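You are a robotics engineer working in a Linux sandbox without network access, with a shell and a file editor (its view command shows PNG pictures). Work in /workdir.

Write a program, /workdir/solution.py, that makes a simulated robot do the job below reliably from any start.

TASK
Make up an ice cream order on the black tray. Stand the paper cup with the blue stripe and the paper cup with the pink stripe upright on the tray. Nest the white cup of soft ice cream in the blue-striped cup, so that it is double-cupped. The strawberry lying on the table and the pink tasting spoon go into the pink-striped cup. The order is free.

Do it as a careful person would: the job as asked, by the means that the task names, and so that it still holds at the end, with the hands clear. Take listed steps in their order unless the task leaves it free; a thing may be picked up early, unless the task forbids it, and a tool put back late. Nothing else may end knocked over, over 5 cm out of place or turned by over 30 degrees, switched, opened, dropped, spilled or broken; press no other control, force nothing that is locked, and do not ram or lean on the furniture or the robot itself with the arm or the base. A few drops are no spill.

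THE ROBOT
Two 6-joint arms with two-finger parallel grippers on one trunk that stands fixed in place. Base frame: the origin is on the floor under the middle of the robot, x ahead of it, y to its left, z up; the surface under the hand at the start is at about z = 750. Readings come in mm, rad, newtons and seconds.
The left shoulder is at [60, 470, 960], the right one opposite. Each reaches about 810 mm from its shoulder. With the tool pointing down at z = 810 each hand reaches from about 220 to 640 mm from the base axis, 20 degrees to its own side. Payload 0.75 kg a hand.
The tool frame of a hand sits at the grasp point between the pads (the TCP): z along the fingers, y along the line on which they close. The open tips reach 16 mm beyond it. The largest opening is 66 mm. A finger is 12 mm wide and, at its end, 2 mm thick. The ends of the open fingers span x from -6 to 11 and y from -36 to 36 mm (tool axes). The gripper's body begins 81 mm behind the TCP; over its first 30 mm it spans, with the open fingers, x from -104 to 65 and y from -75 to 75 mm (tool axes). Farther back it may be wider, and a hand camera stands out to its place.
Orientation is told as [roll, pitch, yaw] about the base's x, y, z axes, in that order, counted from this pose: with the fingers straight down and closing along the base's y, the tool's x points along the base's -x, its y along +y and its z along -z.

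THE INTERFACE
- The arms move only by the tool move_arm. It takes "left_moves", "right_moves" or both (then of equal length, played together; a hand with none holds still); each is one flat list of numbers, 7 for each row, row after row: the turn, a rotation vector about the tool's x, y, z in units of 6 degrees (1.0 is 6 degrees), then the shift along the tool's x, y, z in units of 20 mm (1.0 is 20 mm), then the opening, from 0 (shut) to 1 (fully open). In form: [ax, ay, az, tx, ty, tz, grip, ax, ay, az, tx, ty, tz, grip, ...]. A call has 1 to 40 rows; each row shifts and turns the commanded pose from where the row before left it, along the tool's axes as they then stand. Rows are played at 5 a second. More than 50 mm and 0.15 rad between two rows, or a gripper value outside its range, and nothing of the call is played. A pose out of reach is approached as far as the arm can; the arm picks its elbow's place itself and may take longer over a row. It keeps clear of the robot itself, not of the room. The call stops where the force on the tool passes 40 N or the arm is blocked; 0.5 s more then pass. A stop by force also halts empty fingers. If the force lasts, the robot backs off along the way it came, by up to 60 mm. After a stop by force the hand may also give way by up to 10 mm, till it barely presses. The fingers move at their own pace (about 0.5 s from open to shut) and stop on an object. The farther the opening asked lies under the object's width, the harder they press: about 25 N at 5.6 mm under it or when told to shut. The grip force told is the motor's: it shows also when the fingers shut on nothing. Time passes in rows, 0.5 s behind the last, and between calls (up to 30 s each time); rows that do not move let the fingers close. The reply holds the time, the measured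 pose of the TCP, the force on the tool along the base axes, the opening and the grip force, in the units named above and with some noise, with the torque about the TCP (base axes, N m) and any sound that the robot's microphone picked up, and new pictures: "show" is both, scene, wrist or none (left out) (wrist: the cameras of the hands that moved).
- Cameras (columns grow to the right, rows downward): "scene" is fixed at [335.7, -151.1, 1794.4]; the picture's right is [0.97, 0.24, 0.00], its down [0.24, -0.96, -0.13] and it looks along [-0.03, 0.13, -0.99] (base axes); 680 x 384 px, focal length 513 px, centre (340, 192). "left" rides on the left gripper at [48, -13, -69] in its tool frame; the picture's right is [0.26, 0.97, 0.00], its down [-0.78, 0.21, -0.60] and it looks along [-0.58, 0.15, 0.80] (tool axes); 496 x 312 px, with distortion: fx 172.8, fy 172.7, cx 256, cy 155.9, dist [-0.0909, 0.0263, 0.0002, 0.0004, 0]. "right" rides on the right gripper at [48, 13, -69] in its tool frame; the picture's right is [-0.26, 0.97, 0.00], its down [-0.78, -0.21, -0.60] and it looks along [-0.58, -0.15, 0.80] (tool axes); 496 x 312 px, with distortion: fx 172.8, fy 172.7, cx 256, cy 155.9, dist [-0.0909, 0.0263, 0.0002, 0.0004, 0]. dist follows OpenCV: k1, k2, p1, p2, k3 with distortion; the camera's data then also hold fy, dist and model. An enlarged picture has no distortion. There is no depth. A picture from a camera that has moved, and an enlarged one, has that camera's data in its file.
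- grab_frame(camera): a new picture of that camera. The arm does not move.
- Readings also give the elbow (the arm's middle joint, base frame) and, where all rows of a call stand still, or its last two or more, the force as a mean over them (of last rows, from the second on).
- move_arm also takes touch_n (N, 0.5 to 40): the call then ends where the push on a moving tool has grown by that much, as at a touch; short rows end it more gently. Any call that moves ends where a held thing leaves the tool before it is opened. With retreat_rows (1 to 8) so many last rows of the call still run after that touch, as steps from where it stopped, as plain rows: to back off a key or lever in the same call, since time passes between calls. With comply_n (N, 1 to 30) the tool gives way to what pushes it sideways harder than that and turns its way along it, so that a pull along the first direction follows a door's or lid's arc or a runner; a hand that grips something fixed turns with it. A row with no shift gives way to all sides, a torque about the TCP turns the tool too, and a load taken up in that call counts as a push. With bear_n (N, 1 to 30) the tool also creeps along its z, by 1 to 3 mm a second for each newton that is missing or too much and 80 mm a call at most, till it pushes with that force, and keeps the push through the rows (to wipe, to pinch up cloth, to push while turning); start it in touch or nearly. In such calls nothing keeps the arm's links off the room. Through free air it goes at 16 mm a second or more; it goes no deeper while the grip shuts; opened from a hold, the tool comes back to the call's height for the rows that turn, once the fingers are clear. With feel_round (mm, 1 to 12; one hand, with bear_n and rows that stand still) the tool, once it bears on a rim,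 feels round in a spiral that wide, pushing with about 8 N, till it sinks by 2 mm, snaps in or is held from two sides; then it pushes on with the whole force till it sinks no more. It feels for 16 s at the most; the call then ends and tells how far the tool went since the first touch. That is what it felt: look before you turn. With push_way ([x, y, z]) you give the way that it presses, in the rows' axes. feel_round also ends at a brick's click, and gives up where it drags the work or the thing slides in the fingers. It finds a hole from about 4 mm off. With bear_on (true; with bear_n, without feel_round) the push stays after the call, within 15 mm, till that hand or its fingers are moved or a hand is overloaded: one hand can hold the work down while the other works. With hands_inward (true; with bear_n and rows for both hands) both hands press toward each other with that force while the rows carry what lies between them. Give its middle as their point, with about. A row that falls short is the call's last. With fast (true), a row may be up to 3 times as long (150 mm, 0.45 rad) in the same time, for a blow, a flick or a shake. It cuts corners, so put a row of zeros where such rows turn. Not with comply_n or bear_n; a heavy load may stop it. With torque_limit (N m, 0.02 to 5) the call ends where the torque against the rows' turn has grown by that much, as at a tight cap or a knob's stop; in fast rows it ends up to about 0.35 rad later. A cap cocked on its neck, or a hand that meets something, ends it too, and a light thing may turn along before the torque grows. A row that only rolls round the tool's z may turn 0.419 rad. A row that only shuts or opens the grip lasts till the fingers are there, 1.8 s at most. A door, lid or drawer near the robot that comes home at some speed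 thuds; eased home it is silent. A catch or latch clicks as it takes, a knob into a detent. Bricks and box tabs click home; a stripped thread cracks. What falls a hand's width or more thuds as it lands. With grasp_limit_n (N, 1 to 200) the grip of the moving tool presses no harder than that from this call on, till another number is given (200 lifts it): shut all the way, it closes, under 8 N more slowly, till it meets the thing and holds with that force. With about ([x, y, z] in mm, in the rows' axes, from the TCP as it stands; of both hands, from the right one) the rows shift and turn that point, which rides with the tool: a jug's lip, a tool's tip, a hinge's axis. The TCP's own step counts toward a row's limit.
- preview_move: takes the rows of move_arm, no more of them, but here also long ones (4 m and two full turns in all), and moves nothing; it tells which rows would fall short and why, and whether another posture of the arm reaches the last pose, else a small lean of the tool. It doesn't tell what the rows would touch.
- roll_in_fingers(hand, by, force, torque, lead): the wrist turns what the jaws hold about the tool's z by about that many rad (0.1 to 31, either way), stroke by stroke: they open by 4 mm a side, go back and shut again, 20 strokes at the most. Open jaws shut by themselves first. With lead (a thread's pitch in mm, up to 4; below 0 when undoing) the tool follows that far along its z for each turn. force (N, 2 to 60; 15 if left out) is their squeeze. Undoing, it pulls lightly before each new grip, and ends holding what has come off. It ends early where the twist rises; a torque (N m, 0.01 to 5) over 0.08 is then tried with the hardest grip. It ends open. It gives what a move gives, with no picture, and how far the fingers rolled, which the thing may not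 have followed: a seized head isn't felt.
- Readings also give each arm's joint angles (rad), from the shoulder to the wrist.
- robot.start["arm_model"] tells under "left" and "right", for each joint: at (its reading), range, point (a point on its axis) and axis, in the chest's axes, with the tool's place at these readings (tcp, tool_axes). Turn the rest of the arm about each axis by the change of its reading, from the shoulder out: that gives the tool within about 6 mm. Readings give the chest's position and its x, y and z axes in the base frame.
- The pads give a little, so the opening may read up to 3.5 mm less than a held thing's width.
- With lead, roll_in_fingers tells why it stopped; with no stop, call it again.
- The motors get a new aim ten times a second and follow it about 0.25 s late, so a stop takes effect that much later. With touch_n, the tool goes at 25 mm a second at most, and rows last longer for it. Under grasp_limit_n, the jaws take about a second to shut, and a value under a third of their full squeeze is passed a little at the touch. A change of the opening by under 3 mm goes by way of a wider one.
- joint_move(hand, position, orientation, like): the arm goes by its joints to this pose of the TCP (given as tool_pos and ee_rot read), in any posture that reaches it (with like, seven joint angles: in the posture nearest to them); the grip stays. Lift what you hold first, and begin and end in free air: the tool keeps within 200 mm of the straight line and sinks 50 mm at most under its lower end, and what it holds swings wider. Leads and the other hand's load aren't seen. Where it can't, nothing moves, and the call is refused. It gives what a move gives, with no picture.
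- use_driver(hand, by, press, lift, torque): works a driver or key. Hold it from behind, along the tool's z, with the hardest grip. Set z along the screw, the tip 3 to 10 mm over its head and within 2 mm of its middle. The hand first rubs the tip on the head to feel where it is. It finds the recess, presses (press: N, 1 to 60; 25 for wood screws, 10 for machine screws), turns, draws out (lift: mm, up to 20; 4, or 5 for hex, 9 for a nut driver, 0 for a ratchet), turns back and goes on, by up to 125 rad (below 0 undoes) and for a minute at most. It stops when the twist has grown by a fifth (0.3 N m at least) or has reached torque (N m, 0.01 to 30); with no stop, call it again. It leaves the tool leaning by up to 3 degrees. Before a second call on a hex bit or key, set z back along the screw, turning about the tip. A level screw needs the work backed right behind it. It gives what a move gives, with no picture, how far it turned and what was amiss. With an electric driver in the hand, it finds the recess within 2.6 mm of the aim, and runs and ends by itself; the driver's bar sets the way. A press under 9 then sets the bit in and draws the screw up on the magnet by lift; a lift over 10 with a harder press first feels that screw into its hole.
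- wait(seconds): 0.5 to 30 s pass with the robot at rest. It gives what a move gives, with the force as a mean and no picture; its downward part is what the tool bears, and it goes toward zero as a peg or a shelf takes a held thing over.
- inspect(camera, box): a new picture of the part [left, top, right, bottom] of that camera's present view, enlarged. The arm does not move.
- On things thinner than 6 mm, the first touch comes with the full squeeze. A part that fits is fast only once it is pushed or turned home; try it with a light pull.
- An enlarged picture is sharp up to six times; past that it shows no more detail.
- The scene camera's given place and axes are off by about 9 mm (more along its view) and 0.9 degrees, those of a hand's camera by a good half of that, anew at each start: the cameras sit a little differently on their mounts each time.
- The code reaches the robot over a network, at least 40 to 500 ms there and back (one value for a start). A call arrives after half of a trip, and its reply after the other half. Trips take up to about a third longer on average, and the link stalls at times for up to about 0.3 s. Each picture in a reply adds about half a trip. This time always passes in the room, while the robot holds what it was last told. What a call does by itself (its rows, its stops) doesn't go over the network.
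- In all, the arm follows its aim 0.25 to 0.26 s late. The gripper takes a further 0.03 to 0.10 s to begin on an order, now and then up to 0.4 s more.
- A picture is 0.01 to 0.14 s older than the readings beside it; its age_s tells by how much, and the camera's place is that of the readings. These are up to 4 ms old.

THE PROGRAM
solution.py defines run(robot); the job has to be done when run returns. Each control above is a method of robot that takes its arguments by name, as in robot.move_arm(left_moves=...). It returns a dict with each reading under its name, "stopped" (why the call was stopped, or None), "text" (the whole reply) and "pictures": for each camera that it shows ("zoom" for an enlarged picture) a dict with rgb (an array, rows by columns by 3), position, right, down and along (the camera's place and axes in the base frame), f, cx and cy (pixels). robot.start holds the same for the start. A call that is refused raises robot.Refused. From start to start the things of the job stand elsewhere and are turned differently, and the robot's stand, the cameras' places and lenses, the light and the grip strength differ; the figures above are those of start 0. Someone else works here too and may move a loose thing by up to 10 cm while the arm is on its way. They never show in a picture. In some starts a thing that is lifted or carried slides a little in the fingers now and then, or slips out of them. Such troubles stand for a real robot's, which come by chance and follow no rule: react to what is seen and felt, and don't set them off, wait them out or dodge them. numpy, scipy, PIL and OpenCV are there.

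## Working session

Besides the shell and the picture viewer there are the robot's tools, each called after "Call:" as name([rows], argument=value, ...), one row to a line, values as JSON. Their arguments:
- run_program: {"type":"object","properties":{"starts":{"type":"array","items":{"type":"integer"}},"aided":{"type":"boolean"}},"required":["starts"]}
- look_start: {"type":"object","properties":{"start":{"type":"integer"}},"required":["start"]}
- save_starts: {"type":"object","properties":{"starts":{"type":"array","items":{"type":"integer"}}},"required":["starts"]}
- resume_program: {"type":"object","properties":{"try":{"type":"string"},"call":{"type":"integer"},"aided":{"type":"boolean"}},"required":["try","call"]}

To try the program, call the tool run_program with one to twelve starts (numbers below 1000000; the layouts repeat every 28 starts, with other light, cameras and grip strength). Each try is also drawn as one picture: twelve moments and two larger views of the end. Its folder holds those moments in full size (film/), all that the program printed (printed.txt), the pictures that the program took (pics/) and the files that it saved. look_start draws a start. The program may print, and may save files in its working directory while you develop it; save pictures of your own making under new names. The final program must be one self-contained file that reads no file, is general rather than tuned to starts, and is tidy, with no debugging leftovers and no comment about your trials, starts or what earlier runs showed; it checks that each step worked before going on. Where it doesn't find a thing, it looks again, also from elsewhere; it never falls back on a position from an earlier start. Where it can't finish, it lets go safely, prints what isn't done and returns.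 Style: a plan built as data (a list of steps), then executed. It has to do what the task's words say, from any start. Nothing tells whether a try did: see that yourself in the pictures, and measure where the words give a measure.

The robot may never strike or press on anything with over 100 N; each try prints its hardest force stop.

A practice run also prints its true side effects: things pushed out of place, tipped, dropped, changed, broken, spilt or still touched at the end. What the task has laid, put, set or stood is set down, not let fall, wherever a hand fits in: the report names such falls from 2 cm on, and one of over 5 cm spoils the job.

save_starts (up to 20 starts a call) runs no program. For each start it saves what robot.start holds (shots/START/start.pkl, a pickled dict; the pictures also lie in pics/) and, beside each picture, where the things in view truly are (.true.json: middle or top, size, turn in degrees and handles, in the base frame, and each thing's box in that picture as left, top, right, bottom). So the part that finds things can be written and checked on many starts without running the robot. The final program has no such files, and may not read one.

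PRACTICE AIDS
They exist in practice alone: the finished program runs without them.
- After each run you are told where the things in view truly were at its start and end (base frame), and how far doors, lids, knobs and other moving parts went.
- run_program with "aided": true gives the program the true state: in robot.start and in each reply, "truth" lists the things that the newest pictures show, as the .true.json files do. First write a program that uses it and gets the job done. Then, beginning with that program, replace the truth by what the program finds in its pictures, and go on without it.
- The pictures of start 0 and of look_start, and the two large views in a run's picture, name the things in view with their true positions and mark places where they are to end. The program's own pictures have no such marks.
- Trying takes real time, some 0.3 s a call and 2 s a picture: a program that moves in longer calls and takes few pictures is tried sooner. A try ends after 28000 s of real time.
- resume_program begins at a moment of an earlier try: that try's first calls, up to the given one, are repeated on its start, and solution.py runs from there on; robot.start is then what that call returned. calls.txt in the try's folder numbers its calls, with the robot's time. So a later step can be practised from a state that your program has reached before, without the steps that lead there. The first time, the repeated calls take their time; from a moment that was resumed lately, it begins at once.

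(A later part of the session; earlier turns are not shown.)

View /workdir/t.png

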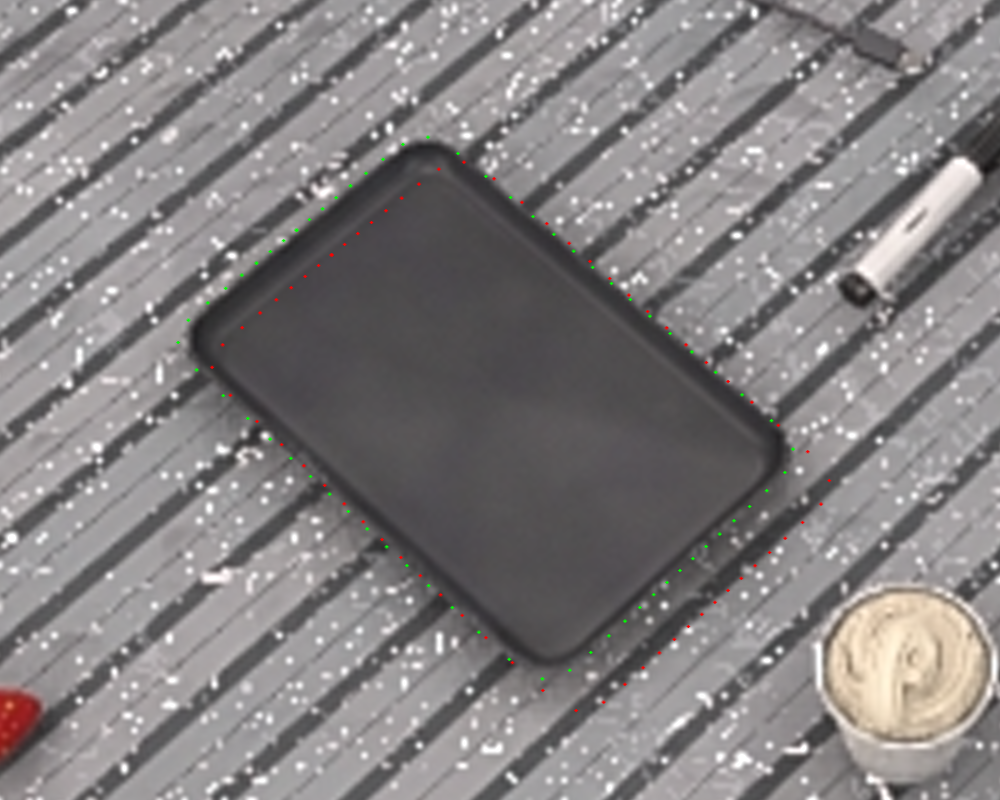

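```bash
cd /workdir && wc -l src/* && cat mk.sh && cat src/a_cam.py src/b_level.py src/c_mount.py src/d_kin.py
```

```text
   79 src/a_cam.py
   77 src/b_level.py
   46 src/c_mount.py
   82 src/d_kin.py
  225 src/e_arm.py
  220 src/f_see.py
  368 src/g_things.py
  259 src/h_plan.py
  235 src/i_work.py
 1591 total
#!/bin/bash
# mk.sh [dev]: builds solution.py from src
cd /workdir
python3 - "$@" <<'P'
import glob,sys
s='\n\n\n'.join(open(f).read().strip('\n') for f in sorted(glob.glob('src/[a-y]_*.py')))+'\n'
for x in sys.argv[1:]: s+=open(x+'.py').read()
open('solution.py','w').write(s); compile(s,'solution.py','exec'); print(len(s.split('\n')),'lines')
P
import copy
import re
from collections import Counter, namedtuple

import cv2
import numpy as np
from scipy import ndimage
from scipy.optimize import least_squares
from scipy.spatial.transform import Rotation

TABLE = 750.0


def turn(rotvec):
    return Rotation.from_rotvec(np.reshape(rotvec, (-1, 3))).as_matrix().reshape(np.shape(rotvec) + (3,))


class View:
    """A picture with its camera. The columns of `axes` are right, down and along."""

    def __init__(self, picture):
        self.rgb = np.ascontiguousarray(picture["rgb"], np.uint8)
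        self.place = np.array(picture["position"], float)
        u, _, vt = np.linalg.svd(np.column_stack([picture[k] for k in ("right", "down", "along")]))
        self.axes = u @ vt
        self.matrix = np.array([[picture["f"], 0, picture["cx"] - 0.5],
                                [0, picture.get("fy", picture["f"]), picture["cy"] - 0.5], [0, 0, 1.0]])
        self.dist = np.array(picture.get("dist", np.zeros(5)), float)
        self.usable, self.tints = np.ones(self.rgb.shape[:2], np.uint8), None

    def pixels_of_local(self, local):
        depth = np.maximum(local[..., 2], 1e-3)
        x, y = np.clip(local[..., 0] / depth, -3, 3), np.clip(local[..., 1] / depth, -3, 3)
        k1, k2, p1, p2, k3 = self.dist
        r = x * x + y * y
        s = 1 + r * (k1 + r * (k2 + r * k3))
        x, y = x * s + 2 * p1 * x * y + p2 * (r + 2 * x * x), y * s + p1 * (r + 2 * y * y) + 2 * p2 * x * y
        return np.stack([x * self.matrix[0, 0] + self.matrix[0, 2], y * self.matrix[1, 1] + self.matrix[1, 2]], -1)

    def pixels(self, points):
        return self.pixels_of_local((np.asarray(points, float) - self.place) @ self.axes)

    def local_rays(self, pixels):
        flat = cv2.undistortPointsIter(np.asarray(pixels, float).reshape(-1, 1, 2), self.matrix, self.dist, None, None,
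                                       (cv2.TERM_CRITERIA_COUNT, 30, 0)).reshape(-1, 2)
        return np.column_stack([flat, np.ones(len(flat))])

    def on_plane(self, pixels, z):
        rays = self.local_rays(pixels) @ self.axes.T
        return self.place + rays * ((z - self.place[2]) / np.minimum(rays[:, 2], -1e-3))[:, None]

    def sample(self, image, points):
        """The image's values at a 2-D array of points, and which of them it really shows."""
        uv = self.pixels(points).astype(np.float32)
        seen = cv2.remap(self.usable, uv[..., 0], uv[..., 1], cv2.INTER_NEAREST) > 0
        return cv2.remap(image, uv[..., 0], uv[..., 1], cv2.INTER_LINEAR, borderMode=cv2.BORDER_REPLICATE), seen

    def silhouette(self, local):
        """A mask of the pixels that a convex body covers, given its corners in the camera's own axes."""
        mask = np.zeros_like(self.usable)
        local = local[local[:, 2] > 5]
        if len(local):
            cv2.fillConvexPoly(mask, cv2.convexHull(np.round(self.pixels_of_local(local)).astype(np.int32)), 1)
        return mask > 0

    def covered_by(self, points):
        return self.silhouette((points - self.place) @ self.axes)

    def grain(self, points):
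        """Millimetres of a level surface that one pixel spans at these points, the longer way."""
        offset = points - self.place
        distance = np.linalg.norm(offset, axis=-1)
        along = np.maximum(offset @ self.axes[:, 2], 1e-3)
        return along / self.matrix[0, 0] * distance / np.maximum(-offset[..., 2], 1e-3)


def level_grid(low, high, z, step=1.0):
    x, y = np.meshgrid(np.arange(low[0], high[0], step), np.arange(low[1], high[1], step))
    return np.stack([x, y, np.full_like(x, z)], -1)
STRIPE_PITCH = 40.4


def stripe_slip(x):
    """A distance across the cloth's stripes, less the whole stripes in it."""
    return (x + STRIPE_PITCH / 2) % STRIPE_PITCH - STRIPE_PITCH / 2


def brightness(view):
    return np.log(view.rgb.astype(np.float32).mean(2) + 15)


def stripe_marks(view, middle, reach):
    """Pixels on the middle lines of the cloth's dark stripes, which run roughly along y."""
    grid = level_grid(middle - reach, middle + reach, TABLE)
    image, seen = view.sample(brightness(view), grid)
    seen = cv2.erode((seen & (view.grain(grid) < 5)).astype(np.uint8), np.ones((9, 27), np.uint8)) > 0
    image = cv2.blur(cv2.morphologyEx(image, cv2.MORPH_OPEN, np.ones((9, 1), np.uint8)), (1, 7))
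    wide_only = cv2.morphologyEx(image, cv2.MORPH_CLOSE, np.ones((1, 5), np.uint8))
    flank = cv2.blur(image, (5, 1))
    left, right = np.roll(flank, 10, 1), np.roll(flank, -10, 1)
    depth = np.minimum(left, right) - wide_only
    ridge = cv2.GaussianBlur(image, (0, 0), 6, sigmaY=0.1) - cv2.GaussianBlur(image, (0, 0), 3, sigmaY=0.1)
    before, after = np.roll(ridge, 1, 1), np.roll(ridge, -1, 1)
    found = seen & (ridge > before) & (ridge >= after) & (depth > 0.12) & (np.abs(left - right) < depth)
    found &= ridge > 0.7 * cv2.dilate(ridge * seen, np.ones((1, 51), np.uint8))
    rows, cols = np.nonzero(found)
    spacing = np.clip(3 * view.grain(grid[rows, cols]), 3, 12).astype(int)
    rows, cols = rows[rows % spacing == 0], cols[rows % spacing == 0]
    a, b, c = before[rows, cols], ridge[rows, cols], after[rows, cols]
    points = grid[rows, cols]
    points[:, 0] += 0.5 * (a - c) / (a - 2 * b + c)
    return view.pixels(points)


def level_by_stripes(view, middle, reach, turn_doubt, height_doubt):
    """Corrects the view's axes and height so that the cloth's stripes come out parallel and evenly spaced.
    Returns the stripes' x offset, or None (and changes nothing) where too few stripes are seen."""
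    marks = stripe_marks(view, middle, reach)
    if len(marks) < 60:
        return None
    rays, next_u, next_v = (view.local_rays(marks + d) @ view.axes.T for d in ((0, 0), (1, 0), (0, 1)))
    height = view.place[2] - TABLE

    def across(rays, rotations, rises):
        turned = rays @ np.swapaxes(rotations, -1, -2)
        return view.place[0] + turned[..., 0] * (height + rises) / np.maximum(-turned[..., 2], 0.02)

    here = across(rays, np.eye(3), 0)
    per_pixel = np.hypot(across(next_u, np.eye(3), 0) - here, across(next_v, np.eye(3), 0) - here)
    near = np.argsort(per_pixel)[:int(0.6 * len(marks))]
    near = near[::max(1, len(near) // 250)]
    steps = np.linspace(-2, 2, 9)
    guesses = np.stack(np.meshgrid(steps, steps, steps, steps[::2]), -1).reshape(-1, 4)
    doubt = np.array([turn_doubt] * 3 + [height_doubt])
    scaled = guesses * doubt
    waves = np.exp(2j * np.pi / STRIPE_PITCH * across(rays[near], turn(scaled[:, :3]), scaled[:, 3:])).mean(1)

    def misfit(x, chosen):
        off = stripe_slip(across(rays[chosen], turn(x[:3] * turn_doubt), x[3] * height_doubt) - x[4])
        return np.concatenate([off / (0.5 * per_pixel[chosen] + 0.2), 2 * x[:4]])

    best = None
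    for k in [len(guesses) // 2, *np.argsort(0.004 * (guesses ** 2).sum(1) - np.abs(waves))[:3]]:
        x = np.append(guesses[k], np.angle(waves[k]) * STRIPE_PITCH / (2 * np.pi))
        for chosen, width in ((near, 2), (slice(None), 2), (slice(None), 1)):
            fit = least_squares(misfit, x, args=(chosen,), loss="cauchy", f_scale=width, max_nfev=25,
                                bounds=([-3.5] * 4 + [-np.inf], [3.5] * 4 + [np.inf]))
            x = fit.x
        if best is None or fit.cost < best.cost:
            best = fit
    good = np.abs(best.fun[:-4]) < 2
    if good.sum() < 50 or good.mean() < 0.7 or np.abs(best.x[:4]).max() > 3.4:
        return None
    view.axes = turn(best.x[:3] * turn_doubt) @ view.axes
    view.place = view.place + [0, 0, best.x[3] * height_doubt]
    return stripe_slip(best.x[4])
# One finger's outline as the hand camera sees it (tool axes; y counts outward from the jaw's opening).
FINGER_OUTLINE = np.array([[-18.5, 4.5, -31.5], [-2.2, 0.2, 16.4], [7.5, 0.6, 16.4], [12.8, 12.1, -9.5]])


def read_at(image, pixels):
    return ndimage.map_coordinates(image, [pixels[..., 1], pixels[..., 0]], order=1, mode="nearest")


def fit_mount(view, image, place, axes, opening):
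    """The hand camera's true place and axes in the tool frame, from the outline of the open fingers in
    `image`. `place` and `axes` are the nominal ones."""
    points, tangents, signs = [], [], []
    for sign in (-1, 1):
        corners = (FINGER_OUTLINE + [0, opening / 2, 0]) * [1, sign, 1]
        for a, b, count, skip in zip(corners, corners[1:], (16, 4, 12), (0.06, 0.25, 0.06)):
            points += list(a + np.linspace(skip, 1 - skip, count)[:, None] * (b - a))
            tangents += [(b - a) / np.linalg.norm(b - a)] * count
            signs += [[sign]] * count
    points, tangents, signs = np.array(points), np.array(tangents), np.array(signs)

    def outline(place, axes):
        at = view.pixels_of_local((points - place) @ axes)
        way = view.pixels_of_local((points + 0.1 * tangents - place) @ axes) - at
        return at, way[..., ::-1] * [1, -1] * signs / np.linalg.norm(way, axis=-1, keepdims=True)

    image = cv2.GaussianBlur(np.minimum(image, 110).astype(np.float32), (0, 0), 0.7)
    soft = np.log(cv2.GaussianBlur(image, (0, 0), 1.5) + 1)
    sideways = np.arange(-10, 10.1)
    shifts = np.stack(np.meshgrid(sideways, sideways, np.arange(-24, 28, 2)), -1).reshape(-1, 3) @ axes.T
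    at, outward = outline(place + shifts[:, None], axes)
    contrast = np.clip(read_at(soft, at + 3 * outward) - read_at(soft, at - 3 * outward), -0.5, 0.5)
    x = np.append(shifts[contrast.mean(1).argmax()], np.zeros(3))
    for width in (7, 5, 3):
        at, outward = outline(place + x[:3], turn(x[3:] / 150) @ axes)
        steps = np.arange(-width, width + 0.01, 0.25)
        slope = ndimage.gaussian_filter1d(read_at(image, at[:, None] + steps[:, None] * outward[:, None]), 2, order=1)
        peak = slope.argmax(1)
        clear = (peak > 0) & (peak < len(steps) - 1) & (slope.max(1) > 0.7)
        edge = at + steps[peak][:, None] * outward

        def misfit(x):
            off = ((outline(place + x[:3], turn(x[3:] / 150) @ axes)[0] - edge) * outward).sum(1)
            return np.append(off[clear] / 0.6, x[3:])

        x = least_squares(misfit, x, loss="soft_l1").x
    return place + x[:3], turn(x[3:] / 150) @ axes
SIGN = {"left": -1.0, "right": 1.0}
SHOULDER = {"left": np.array([60.0, 470, 960]), "right": np.array([60.0, -470, 960])}
UPPER_ARM, UPPER_ARM_BEND, FOREARM, HAND = 305.9, 0.1974, 300.0, 200.0
TIP = 16.4
TIPS = np.array([2.6, 0, TIP])
UP = np.array([0, 0, 1.0])
POINTING_DOWN = np.diag([-1.0, 1, -1])


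def about_z(angle):
    return turn(np.multiply.outer(angle, [0, 0, 1.0]))


def about_y(angle):
    return turn(np.multiply.outer(angle, [0, 1.0, 0]))


def tool_axes(heading, tilt, spin=0.0):
    """Tool axes with the fingers leaning `tilt` from straight down toward `heading`, spun about themselves."""
    return about_z(heading) @ about_y(-np.asarray(tilt)) @ about_z(spin) @ POINTING_DOWN


def forward(side, q):
    """TCP and tool axes for joint angles (..., 6)."""
    q, s = np.asarray(q, float), SIGN[side]
    base = about_z(s * q[..., 0])
    forearm = base @ about_y(q[..., 1] + q[..., 2])
    axes = forearm @ about_z(s * q[..., 3]) @ about_y(q[..., 4]) @ about_z(s * q[..., 5])
    upper = base @ about_y(q[..., 1] + UPPER_ARM_BEND)
    return SHOULDER[side] + UPPER_ARM * upper[..., 2] + FOREARM * forearm[..., 2] + HAND * axes[..., 2], axes


def inverse(side, tcp, axes):
    """Joint angles for tool poses (elbow up, wrist bent forward); NaN where out of reach."""
    s = SIGN[side]
    wrist = tcp - HAND * axes[..., 2] - SHOULDER[side]
    span = np.linalg.norm(wrist, axis=-1)
    near = np.clip(span, 20, UPPER_ARM + FOREARM - 0.01)
    heading = np.arctan2(wrist[..., 1], wrist[..., 0])
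    line = np.arccos(wrist[..., 2] / span)
    upper = line - np.arccos((UPPER_ARM ** 2 + near ** 2 - FOREARM ** 2) / (2 * UPPER_ARM * near))
    fore = line + np.arccos((FOREARM ** 2 + near ** 2 - UPPER_ARM ** 2) / (2 * FOREARM * near))
    m = np.swapaxes(about_z(heading) @ about_y(fore), -1, -2) @ axes
    q = np.stack([s * heading, upper - UPPER_ARM_BEND, fore - upper + UPPER_ARM_BEND,
                  s * np.arctan2(m[..., 1, 2], m[..., 0, 2]), np.arccos(np.clip(m[..., 2, 2], -1, 1)),
                  s * np.arctan2(m[..., 2, 1], -m[..., 2, 0])], -1)
    return np.where((span == near)[..., None], q, np.nan)


def stretch(q):
    """The distance from shoulder to wrist."""
    return np.sqrt(UPPER_ARM ** 2 + FOREARM ** 2 + 2 * UPPER_ARM * FOREARM * np.cos(q[..., 2] - UPPER_ARM_BEND))


def angle_between(a, b):
    return np.arccos(np.clip(((a * b).sum((-1, -2)) - 1) / 2, -1, 1))


def turning_onto(a, b):
    """The rotation vector that takes direction a to direction b."""
    axis = np.cross(a, b)
    sine = np.maximum(np.linalg.norm(axis, axis=-1, keepdims=True), 1e-9)
    return axis / sine * np.arctan2(sine, (a * b).sum(-1, keepdims=True))


def finger_points(opening, backs=np.arange(0, 80, 11)):
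    """Points round both fingers' cross-sections at these distances behind the tips, in the tool frame."""
    return np.array([[TIPS + [edge * min(4.8 + 0.385 * back, 30), sign * (opening / 2 + face), -back]
                      for back in backs for edge in (-1, 0, 1) for face in (0.085 * back, min(2 + 0.39 * back, 24))]
                     for sign in (-1, 1)])


def box_points(low, high):
    sides = [np.linspace(a, b, int((b - a) / 30) + 2) for a, b in zip(low, high)]
    points = np.stack(np.meshgrid(*sides), -1).reshape(-1, 3)
    return points[((points == low) | (points == high)).any(1)]


# The gripper's rail, camera, motor housing and wrist, in the tool frame.
HAND_PARTS = [box_points((-30, -76, -108), (42, 76, -78)), box_points((42, -25, -95), (70, 25, -70)),
              box_points((-110, -35, -150), (-60, 35, -100)), box_points((-42, -36, -240), (42, 36, -105))]
HAND_BODY = np.vstack(HAND_PARTS)
```

```bash
cd /workdir && cat src/e_arm.py
```

```text
FULLY_OPEN = 66.0


class Trouble(Exception):
    """A step did not go as planned."""


class ForceStop(Trouble):
    """The robot ended a move for the force that it read."""


class Arm:
    """One arm. Poses given to it and told by it are true ones: the joints' hidden offsets are learnt from
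    the hand camera, and their friction from how far each joint trails its command."""

    def __init__(self, robot, side):
        self.robot, self.side = robot, side
        self.read(robot.start)
        self.command, self.width = None, FULLY_OPEN
        self.offsets, self.shift, self.sightings = np.zeros(6), np.zeros(3), []
        self.extra_lead, self.push = np.zeros((2, 6)), np.zeros(6)
        self.held = self.grip = None
        self.camera = View(robot.start["pictures"][side])
        tcp, axes = self.read_pose
        self.nominal_mount = self.mount = (self.camera.place - tcp) @ axes, axes.T @ self.camera.axes
        self.open_fingers = self.camera.rgb.mean(2)

    def read(self, reply):
        axes = Rotation.from_euler("xyz", reply[self.side + "_ee_rot"]).as_matrix() @ POINTING_DOWN
        self.read_pose = np.array(reply[self.side + "_tool_pos"], float), axes
        self.read_q = inverse(self.side, *self.read_pose)
        self.opening, self.squeeze = float(reply[self.side + "_opening"]), float(reply[self.side + "_gripper_force"])
        self.reply = reply

    @property
    def q(self):
        return self.read_q + self.offsets

    @property
    def pose(self):
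        tcp, axes = forward(self.side, self.q)
        return tcp + self.shift, axes

    def joints(self, tcp, axes):
        return inverse(self.side, tcp - self.shift, axes)

    def load(self):
        """The points of what the hand holds, in the tool frame."""
        return (self.held.body - self.grip.tcp) @ self.grip.axes if self.held else np.zeros((0, 3))

    def bodies(self):
        """Convex bodies that enclose the hand, what it holds and the arm's links."""
        tcp, axes = self.pose
        joints = [tcp - HAND * axes[:, 2], self.reply[self.side + "_elbow"], SHOULDER[self.side]]
        ball = box_points((-42, -42, -42), (42, 42, 42))
        hand = [*HAND_PARTS, np.vstack([*finger_points(self.opening), self.load()])]
        return [tcp + part @ axes.T for part in hand] + [np.vstack([a + ball, b + ball]) for a, b in zip(joints, joints[1:])]

    def lead(self, q):
        """How far each joint's command has to lead it, to lower (first row) or raise (second row) its angle."""
        forearm = np.sin(q[1] + q[2])
        weight = 25 * np.sin(q[1] + UPPER_ARM_BEND) + 20 * forearm
        return self.extra_lead + np.array([[-2.5, -12 - weight, -8 - 12 * forearm, -3, -5, -3],
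                                           [2.5, 4 - 0.2 * weight, 12 - 9 * forearm, 3, 5, 3]]) / 1000

    def jump(self, tcp, axes):
        """Goes to a pose by the joints, which also makes the commanded pose known."""
        q = self.joints(tcp, axes)
        push = self.lead(q).mean(0)
        command = forward(self.side, q - self.offsets + push)
        angles = Rotation.from_matrix(command[1] @ POINTING_DOWN).as_euler("xyz")
        try:
            self.read(self.robot.joint_move(hand=self.side, position=command[0].tolist(), orientation=angles.tolist(),
                                            like=np.insert(q, 2, 0).tolist()))
        except self.robot.Refused as refusal:
            raise Trouble(f"the {self.side} arm refused a move: {refusal}")
        self.command, self.push = command, push

    def play(self, commands, resumes=5, **options):
        """Sends the arm through commanded poses, in as many rows and calls as that takes. A paper cup that
        gives way may be reported as lost; the move goes on if it is still there."""
        rows, ends, (start, start_axes) = [], [], self.command
        for tcp, axes in commands:
            spin = Rotation.from_matrix(start_axes.T @ axes).as_rotvec()
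            count = int(max(np.linalg.norm(tcp - start) / 48, np.linalg.norm(spin) / 0.145)) + 1
            for k in range(count):
                shift = (tcp - start) @ start_axes @ turn(spin * k / count) / count
                rows.append([*np.degrees(spin / count) / 6, *shift / 20, self.width / FULLY_OPEN])
            start, start_axes, ends = tcp, axes, ends + [len(rows)]
        self.command = start, start_axes
        for k in range(0, len(rows), 40):
            self.read(self.robot.move_arm(**{self.side + "_moves": np.ravel(rows[k:k + 40]).tolist()}, **options))
            why = self.reply["stopped"] or ("out of reach" in self.reply["text"] and "a pose was out of reach")
            if not why:
                continue
            reply = self.reply
            self.jump(*self.pose)
            if "left the tool" not in why:
                raise (ForceStop if "force" in why else Trouble)(f"the {self.side} arm stopped short: {why}")
            if abs(self.opening - self.width) < 3:
                self.width = self.opening - 0.2
            if self.held:
                if not (resumes and self.holds()):
                    raise Trouble(f"the {self.held.name} slipped from the {self.side} hand")
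                row = k + int(re.search(r"\d+|$", why).group() or 1)
                return self.play(commands[np.searchsorted(ends, row):], resumes - 1, **options)
            return reply
        return self.reply

    def holds(self):
        """Whether the thing is still in the fingers; it also notes how it sits there now."""
        grip = self.held.grip_now(self)
        self.grip = grip or self.grip
        return grip is not None

    def at_rest(self):
        """The command under which no joint creeps."""
        self.push = self.lead(self.q).mean(0)
        return forward(self.side, self.read_q + self.push)

    def follow(self, path, learn=True):
        """Plays a path of true joint angles, one row each, leading every joint by its friction."""
        commands, before, travel = [], self.q, np.zeros(6)
        for q in path:
            step, before, lead = q - before, q, self.lead(q)
            travel = np.where(step * travel < 0, step, travel + step)
            share = np.clip((np.abs(travel) - 0.001) / 0.004, 0, 1)
            self.push += share * (np.where(travel > 0, lead[1], lead[0]) - self.push)
            commands.append(forward(self.side, q - self.offsets + self.push))
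        start = self.read_q
        self.play(commands)
        if learn and stretch(self.q) < 560 and self.q[4] > 0.4:
            for j in np.nonzero((np.abs(travel) > 0.015) & (np.abs(self.read_q - start) > 0.008))[0]:
                self.extra_lead[int(travel[j] > 0), j] += 0.3 * np.clip(path[-1, j] - self.q[j], -0.008, 0.008)

    def line(self, tcp, axes, step, learn=True):
        """Moves straight, by `step` mm a row. Near full stretch the joints' friction alone may read as a
        force that stops the arm; there it goes on after a stop."""
        for tries_left in (2, 1, 0):
            start, start_axes = self.pose
            spin = Rotation.from_matrix(axes @ start_axes.T).as_rotvec()
            count = int(max(np.linalg.norm(tcp - start) / step, np.linalg.norm(spin) / 0.1)) + 1
            share = np.arange(1, count + 1)[:, None] / count
            path = self.joints(start + share * (tcp - start), turn(share * spin) @ start_axes)
            if np.isnan(path).any():
                raise Trouble(f"the {self.side} arm can't reach {np.round(tcp)}")
            try:
                return self.follow(path, learn)
            except ForceStop:
                if not (tries_left and stretch(self.q) > 520):
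                    raise

    def settle(self, tcp, axes, tolerance, tries):
        """Nudges the joints until the TCP is on the spot."""
        goal = self.joints(tcp, axes)
        for _ in range(tries):
            if np.isnan(goal).any() or np.linalg.norm(tcp - self.pose[0]) < tolerance:
                break
            miss, lead = goal - self.q, 0.8 * self.lead(goal) + 0.2 * self.lead(goal).mean(0)
            held = inverse(self.side, *self.command) - self.read_q
            needed = np.where(miss > 0, np.maximum(held, lead[1]), np.minimum(held, lead[0]))
            self.push = np.clip(np.where(np.abs(miss) > 0.0015, needed, held), lead[0] - 0.02, lead[1] + 0.02)
            if np.isnan(self.push).any():
                self.push = lead.mean(0)
            self.play([forward(self.side, goal - self.offsets + self.push)])

    def fingers(self, width, rows=3, **options):
        self.width = min(width, FULLY_OPEN)
        self.play([self.at_rest()] * rows, **options)

    def pinch_up(self, widths, force):
        """Shuts the fingers by stages while their tips bear lightly on the table, and lifts them off it."""
        rest = self.at_rest()
        for self.width in widths:
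            self.play([rest] * 5, bear_n=3, grasp_limit_n=force)
        self.play([(rest[0] + rise * UP, rest[1]) for rise in (10, 20, 30)])
        self.jump(*self.pose)

    def open_view(self):
        """The pixels of the hand camera that neither the fingers nor what they hold hide."""
        hidden = np.zeros_like(self.camera.usable)
        for body in [*finger_points(self.opening), self.load()]:
            hidden |= self.camera.silhouette((body - self.mount[0]) @ self.mount[1])
        return 1 - cv2.dilate(hidden, np.ones((7, 7), np.uint8))

    def view_of(self, picture):
        view, (tcp, axes) = View(picture), self.pose
        view.usable, view.place, view.axes = self.open_view(), tcp + axes @ self.mount[0], axes @ self.mount[1]
        return view

    def snapshot(self):
        return self.view_of(self.robot.grab_frame(camera=self.side)["pictures"][self.side])

    def look(self, stripe_offset):
        """A picture from the hand camera with its true pose; it also improves the joints' offsets."""
        picture = self.play([self.at_rest()], show="wrist")["pictures"][self.side]
        if self.opening > FULLY_OPEN - 1 and len(self.sightings) < 2:
            self.open_fingers = np.maximum(self.open_fingers, picture["rgb"].mean(2))
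            self.mount = fit_mount(View(picture), self.open_fingers, *self.nominal_mount, FULLY_OPEN)
        view = self.view_of(picture)
        doubt = (0.02, 3) if len(self.sightings) > 1 else (0.05, 7)
        seen = level_by_stripes(view, view.place[:2], 400, *doubt)
        if seen is not None and stripe_offset is not None:
            view.place[0] += stripe_slip(stripe_offset - seen)
            self.sightings.append((self.read_q, view.place, view.axes))
            self.calibrate()
            view.place = self.pose[0] + view.axes @ self.mount[1].T @ self.mount[0]
        return view

    def calibrate(self):
        """Fits the joints' offsets to the hand camera's poses; the stripes tell all of a pose but its y."""
        q, places, cameras = (np.array(column) for column in zip(*self.sightings))
        axes = cameras @ self.mount[1].T
        tcps = places - axes @ self.mount[0]
        weights = np.append(np.ones(len(q) - 1), 3)[:, None]

        def misfit(x):
            tcp, model = forward(self.side, q + x[:6])
            off = np.column_stack([(tcp - tcps)[:, ::2] + x[6:], Rotation.from_matrix(
                model @ np.swapaxes(axes, 1, 2)).as_rotvec() / 0.005])
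            return np.concatenate([(off * weights).ravel(), x / [0.008, 0.01, 0.01, 0.05, 0.05, 0.05, 5, 2]])

        x = least_squares(misfit, np.append(self.offsets, self.shift[::2]), loss="soft_l1", f_scale=2, x_scale="jac").x
        self.offsets = x[:6]
        self.shift[::2] += (tcps[-1] - self.pose[0])[::2]
```

```bash
cd /workdir && cat src/f_see.py
```

```text
CUP_HEIGHT, FOOT_RADIUS, WALL_SLOPE, RIM_RADIUS, BEAD = 72.2, 24.2, 0.15, 35.2, 1.2
NESTING, STRIPE_HEIGHT = 26.0, 48.0
WORKSPACE = np.array([[170.0, -650], [850, 650]])
AROUND = np.linspace(0, 2 * np.pi, 24, endpoint=False)


def circle(radius, z, angles):
    return np.stack(np.broadcast_arrays(radius * np.cos(angles), radius * np.sin(angles), z), -1)


class Edges:
    """A view's edges at one blur, for matching outlines against them. An outline scores less where less
    than the share `enough` of it is in sight."""

    def __init__(self, view, blur, enough=0.75):
        self.view, self.blur, self.enough = view, blur, enough
        image = cv2.GaussianBlur(brightness(view), (0, 0), blur)
        slope = np.dstack([cv2.Sobel(image, -1, 1, 0), cv2.Sobel(image, -1, 0, 1)]) * blur / 8
        self.field = slope / np.sqrt((slope ** 2).sum(2, keepdims=True) + 0.02 ** 2)
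        red, blue = np.moveaxis(tints(view), -1, 0)
        self.cream = np.float32(np.clip((-blue - 0.06) / 0.06, 0, 1) * (red < 0.19) * (view.rgb.max(2) > 80))

    def match(self, lines):
        """How well the edges follow each of N outlines. Each line is (corners of shape (N, M, 3), kind): an
        "edge" of either sense, a bright "ridge", or the border of something "dark" on its left."""
        total = length_in_all = length_seen = 0
        for corners, kind in lines:
            uv = self.view.pixels(corners).astype(np.float32)
            way, middle = np.diff(uv, axis=1), (uv[:, 1:] + uv[:, :-1]) / 2
            length = np.linalg.norm(way, axis=-1) + 1e-6
            left = way[..., ::-1] * np.float32([1, -1]) / length[..., None]
            if kind == "ridge":
                distance = np.linalg.norm(corners[:, :1] - self.view.place, axis=-1, keepdims=True)
                half = np.hypot(BEAD * self.view.matrix[0, 0] / distance, self.blur + 0.3).astype(np.float32)
                right_side, left_side = ((self.at(middle + s * half * left) * left).sum(-1) for s in (-1, 1))
                agreement = 0.7 * right_side * np.abs(right_side) - 0.3 * left_side * np.abs(left_side)
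            else:
                edge = self.at(middle)
                across = (edge * left).sum(-1)
                agreement = -across * np.abs(across) if kind == "dark" else 2 * across ** 2 - (edge ** 2).sum(-1)
            seen = length * cv2.remap(self.view.usable, middle, None, cv2.INTER_NEAREST)
            total = total + (agreement * seen).sum(1)
            length_in_all, length_seen = length_in_all + length.sum(1), length_seen + seen.sum(1)
        return total / np.maximum(length_seen, self.enough * length_in_all)

    def at(self, pixels):
        return cv2.remap(self.field, pixels, None, cv2.INTER_LINEAR)


def cup_outline(view, feet, count, kind):
    """The lines that upright cups standing at `feet` (N, 3) show to a view. Their kind is "empty", "full"
    of ice cream, or "double": with a full cup nested in them."""
    feet, top = feet[:, None], CUP_HEIGHT + NESTING * (kind == "double")
    offset = view.place - feet
    facing, away = np.arctan2(offset[..., 1], offset[..., 0]), np.linalg.norm(offset[..., :2], axis=-1)
    side = np.arccos(np.minimum((FOOT_RADIUS + WALL_SLOPE * offset[..., 2]) / away, 1))
    arc = np.clip(np.pi / 2 + (8 if kind == "empty" else 0.8) * (offset[..., 2] - top) / away, np.pi / 2, np.pi)
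    heights = np.linspace(0, 0.85 * CUP_HEIGHT, count // 4 + 1) * np.minimum(side, 1)
    lines = [(feet + circle(RIM_RADIUS, top, facing + arc * np.linspace(-1, 1, count + 1)), "ridge"),
             (feet + circle(FOOT_RADIUS, 0.0, facing + side * np.linspace(-1, 1, count // 4 + 1)), "edge"),
             *((feet + circle(FOOT_RADIUS + WALL_SLOPE * heights, heights, facing + s * side), "edge") for s in (-1, 1))]
    if kind == "double":
        lines.append((feet + circle(RIM_RADIUS, CUP_HEIGHT, facing + side * np.linspace(-1, 1, count // 2 + 1)), "ridge"))
    return lines


def climb(score, start, steps, rounds=3):
    """The best parameters near `start` on ever finer grids, and their score."""
    grid = np.stack(np.meshgrid(*[np.arange(-3, 4) * step if step else [0] for step in steps]), -1).reshape(-1, len(steps))
    for k in range(rounds):
        scores = score(start + grid / 2.5 ** k)
        start = start + grid[scores.argmax()] / 2.5 ** k
    return start, scores.max()


def tints(view):
    """Per pixel, how much redder than green and how much bluer than green it is than the grey cloth."""
    if view.tints is None:
        image = np.log(cv2.GaussianBlur(view.rgb.astype(np.float32), (0, 0), 0.6) + 12)
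        tint = image[..., ::2] - image[..., 1:2]
        light = cv2.GaussianBlur(view.rgb.max(2), (0, 0), 1.5)
        cloth = level_grid((200, -650), (850, 650), TABLE, 6.0)
        values, seen = view.sample(np.dstack([tint, light.astype(np.float32)]), cloth)
        seen &= (values[..., 2] > 70) & (values[..., 2] < 245)
        weights = view.grain(cloth)[seen] ** -2.0
        chosen = np.searchsorted(np.cumsum(weights), np.linspace(0, 0.999, 1000) * weights.sum())
        view.tints = tint - (np.median(values[seen][chosen, :2], axis=0) if seen.any() else 0)
    return view.tints


def colour_mask(view, colour):
    red, blue = np.moveaxis(tints(view), -1, 0)
    light = view.rgb.max(2)
    return (view.usable > 0) & {
        "red": (red > 0.6) & (blue < 0.25 * red) & (blue > -0.3 * red),
        "pink": (red > 0.17) & (blue > 0.2 * red) & (blue < 0.9 * red) & (light > 60),
        "blue": (red < -0.15) & (blue > 0.1),
        "green": (red < -0.05) & (blue < -0.25)}[colour]


def share_of(view, image, points):
    """For each row of points (N, M, 3), the image's mean over those that the view shows."""
    values, seen = view.sample(image, points)
    return (values * seen).sum(1) / np.maximum(seen.sum(1), 0.6 * points.shape[1])


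def cup_score(edges, feet, kind, count):
    """How well cups of a kind at these feet agree with a picture, in outline and filling."""
    lines = cup_outline(edges.view, feet, count, kind)
    rim = lines[0][0][:, ::count // 10] - feet[:, None]
    swirl = feet[:, None] + np.concatenate([rim * [0.72, 0.72, 1] + 6 * UP, rim[:, ::2] * [0.3, 0.3, 1] + 15 * UP], 1)
    outline, creamy = edges.match(lines), share_of(edges.view, edges.cream, swirl)
    return outline - np.maximum(creamy - 0.4, 0) if kind == "empty" else (outline + 0.25) * np.minimum(creamy / 0.8, 1)


def fit_cup(edges, foot, kind, step):
    """The foot near a guess at which a cup scores best, and the score."""
    near = np.linalg.norm(foot - edges.view.place) < 1.8 * edges.view.matrix[0, 0]
    return climb(lambda feet: cup_score(edges, feet, kind, 60) - 0.002 * (feet[:, 2] - foot[2]) ** 2, foot, [step, step, 0.8 * near])


def find_cups(view, middle, reach, z, kind):
    """Upright cups of a kind that stand at height z within `reach` of `middle`: (foot, score) pairs, the
    best first."""
    grain = np.linalg.norm(np.append(middle, z + CUP_HEIGHT) - view.place) / view.matrix[0, 0]
    step = max(3.0, 1.5 * grain)
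    grid = level_grid(np.maximum(middle - reach, WORKSPACE[0]), np.minimum(middle + reach, WORKSPACE[1]), z, step)
    coarse, fine = Edges(view, np.clip(0.55 * step / grain, 0.8, 2.5)), Edges(view, 0.9)
    scores = np.array([cup_score(coarse, row, kind, 20) for row in grid])
    peaks = np.argwhere((scores == ndimage.maximum_filter(scores, 5)) & (scores > 0.15))
    found = [fit_cup(fine, grid[peak], kind, step / 2) for peak in sorted(map(tuple, peaks), key=lambda peak: -scores[peak])[:16]]
    found.sort(key=lambda cup: -cup[1])
    return [cup for k, cup in enumerate(found) if all(np.linalg.norm(cup[0] - other[0]) > 60 for other in found[:k])]


def is_stripe(tint, colour):
    red, blue = tint[..., 0], tint[..., 1]
    return (red > 0.2) & (blue > 0.15 * red) if colour == "pink" else (red < -0.17) & (blue > 0.1)


def stripe_colour(view, foot):
    """The colour of the stripe on a cup, "pink" or "blue"; None if it is neither or out of sight."""
    offset = view.place - foot
    if np.linalg.norm(offset[:2]) < 0.55 * (offset[2] - STRIPE_HEIGHT):
        return None
    facing = np.arctan2(offset[1], offset[0]) + np.linspace(-0.6, 0.6, 13)
    tint, seen = view.sample(tints(view), foot + circle(31.5, STRIPE_HEIGHT + np.array([[-3], [0], [3]]), facing))
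    return next((colour for colour in ("pink", "blue") if (is_stripe(tint, colour) & seen).mean() > 0.4), None)


def area_in_cup(view, foot, colour):
    """Square millimetres of a colour that show in a cup's mouth."""
    mouth = foot + circle(29.0, CUP_HEIGHT, AROUND)
    count = (colour_mask(view, colour) & view.covered_by(mouth)).sum()
    return count * (np.linalg.norm(mouth.mean(0) - view.place) / view.matrix[0, 0]) ** 2


def find_shapes(view, mask, model, height, floor_at, tolerance, stalk=None):
    """Fits the outline of a model that lies on the floor to each patch of the mask: (middle, yaw, misfit)
    triples, the best first. A misfit under 1 is a whole, clear sighting. `stalk` are green points of the model."""
    mask = cv2.morphologyEx(mask.astype(np.uint8), cv2.MORPH_CLOSE, np.ones((3, 3), np.uint8))
    green = cv2.dilate(colour_mask(view, "green").astype(np.float32), np.ones((3, 3), np.uint8))
    found = []
    for contour in cv2.findContours(mask, cv2.RETR_EXTERNAL, cv2.CHAIN_APPROX_SIMPLE)[0]:
        pixels = cv2.convexHull(contour)[:, 0]
        middle = view.on_plane(pixels.mean(0), TABLE + height)[0]
        middle = view.on_plane(pixels.mean(0), floor_at(middle) + height)[0]
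        distance = np.linalg.norm(middle - view.place)
        grain = distance / view.matrix[0, 0]
        inside = (WORKSPACE[0] < middle[:2]).all() and (middle[:2] < WORKSPACE[1]).all()
        if not (inside and 150 < cv2.contourArea(contour) * grain ** 2 < 6000 and view.grain(middle) < 4.5):
            continue
        sight = (middle - view.place) / distance
        ways = circle(1, 0, AROUND)[:, :2] @ np.linalg.svd(sight[None])[2][1:]

        def extent(rays):
            return (distance * (rays @ ways.T) / (rays @ sight)[:, None]).max(0)

        def placed(points, x):
            return points @ about_z(x[2]).T + [x[0], x[1], middle[2]]

        def misfit(x):
            return np.append(extent(placed(model, x) - view.place) + x[3] * grain - seen, x[3])

        def doubt(fit):
            return fit.fun.std() - (0 if stalk is None else share_of(view, green, placed(stalk, fit.x)[None])[0])

        seen = extent(view.local_rays(pixels) @ view.axes.T)
        fit = min((least_squares(misfit, [*middle[:2], yaw, 0], max_nfev=20) for yaw in AROUND[::4]), key=doubt)
        found.append((np.append(fit.x[:2], middle[2]), fit.x[2], fit.fun.std() / np.hypot(tolerance, 0.4 * grain)))
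    return sorted(found, key=lambda shape: shape[2])


TRAY_SIZE, TRAY_RIM, TRAY_FLOOR = np.array([125.0, 80.0]), TABLE + 15, TABLE + 4
TRAY_ANGLES = np.linspace(0, 2 * np.pi, 65)
TRAY_OUTLINE = circle(1 / np.linalg.norm([np.cos(TRAY_ANGLES), np.sin(TRAY_ANGLES)], 14, axis=0), 0, TRAY_ANGLES) * [*TRAY_SIZE, 0]


def guess_tray(view):
    """Where the picture best shows a dark patch of the tray's size: x, y and the yaw of its long side."""
    grid = level_grid((200, -450), (950, 450), TRAY_RIM, 5.0)
    image, seen = view.sample(cv2.GaussianBlur(brightness(view), (0, 0), 0.8), grid)
    dark = np.clip((np.percentile(image[seen] if seen.any() else image, 65) - image - 0.3) / 0.2, -1, 1) * seen
    around = level_grid((-175, -175), (176, 176), 0, 5.0)
    yaws, responses = np.radians(np.arange(0, 180, 6)), []
    for yaw in yaws:
        beyond = (np.abs(around @ about_z(yaw))[..., :2] - TRAY_SIZE).max(-1)
        inner, outer = (beyond < 0) & (beyond > -25), (beyond > 0) & (beyond < 25)
        responses.append(cv2.filter2D(dark, -1, (inner / inner.sum() - outer / outer.sum()).astype(np.float32)))
    k, *peak = np.unravel_index(np.argmax(responses), np.shape(responses))
    return np.append(grid[tuple(peak)][:2], yaws[k])


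def fit_tray(view, pose):
    """The tray's x, y and yaw near a guess, and how well its rim matches there."""
    for blur, step in ((2.0, 3.0), (1.0, 1.0)):
        edges = Edges(view, blur, 0.5)
        pose, score = climb(lambda x: edges.match([(TRAY_OUTLINE @ np.swapaxes(about_z(x[:, 2]), 1, 2) + np.insert(
            x[:, None, :2], 2, TRAY_RIM, -1), "dark")]), pose, [step, step, step / 120], 2)
    return pose, score
```

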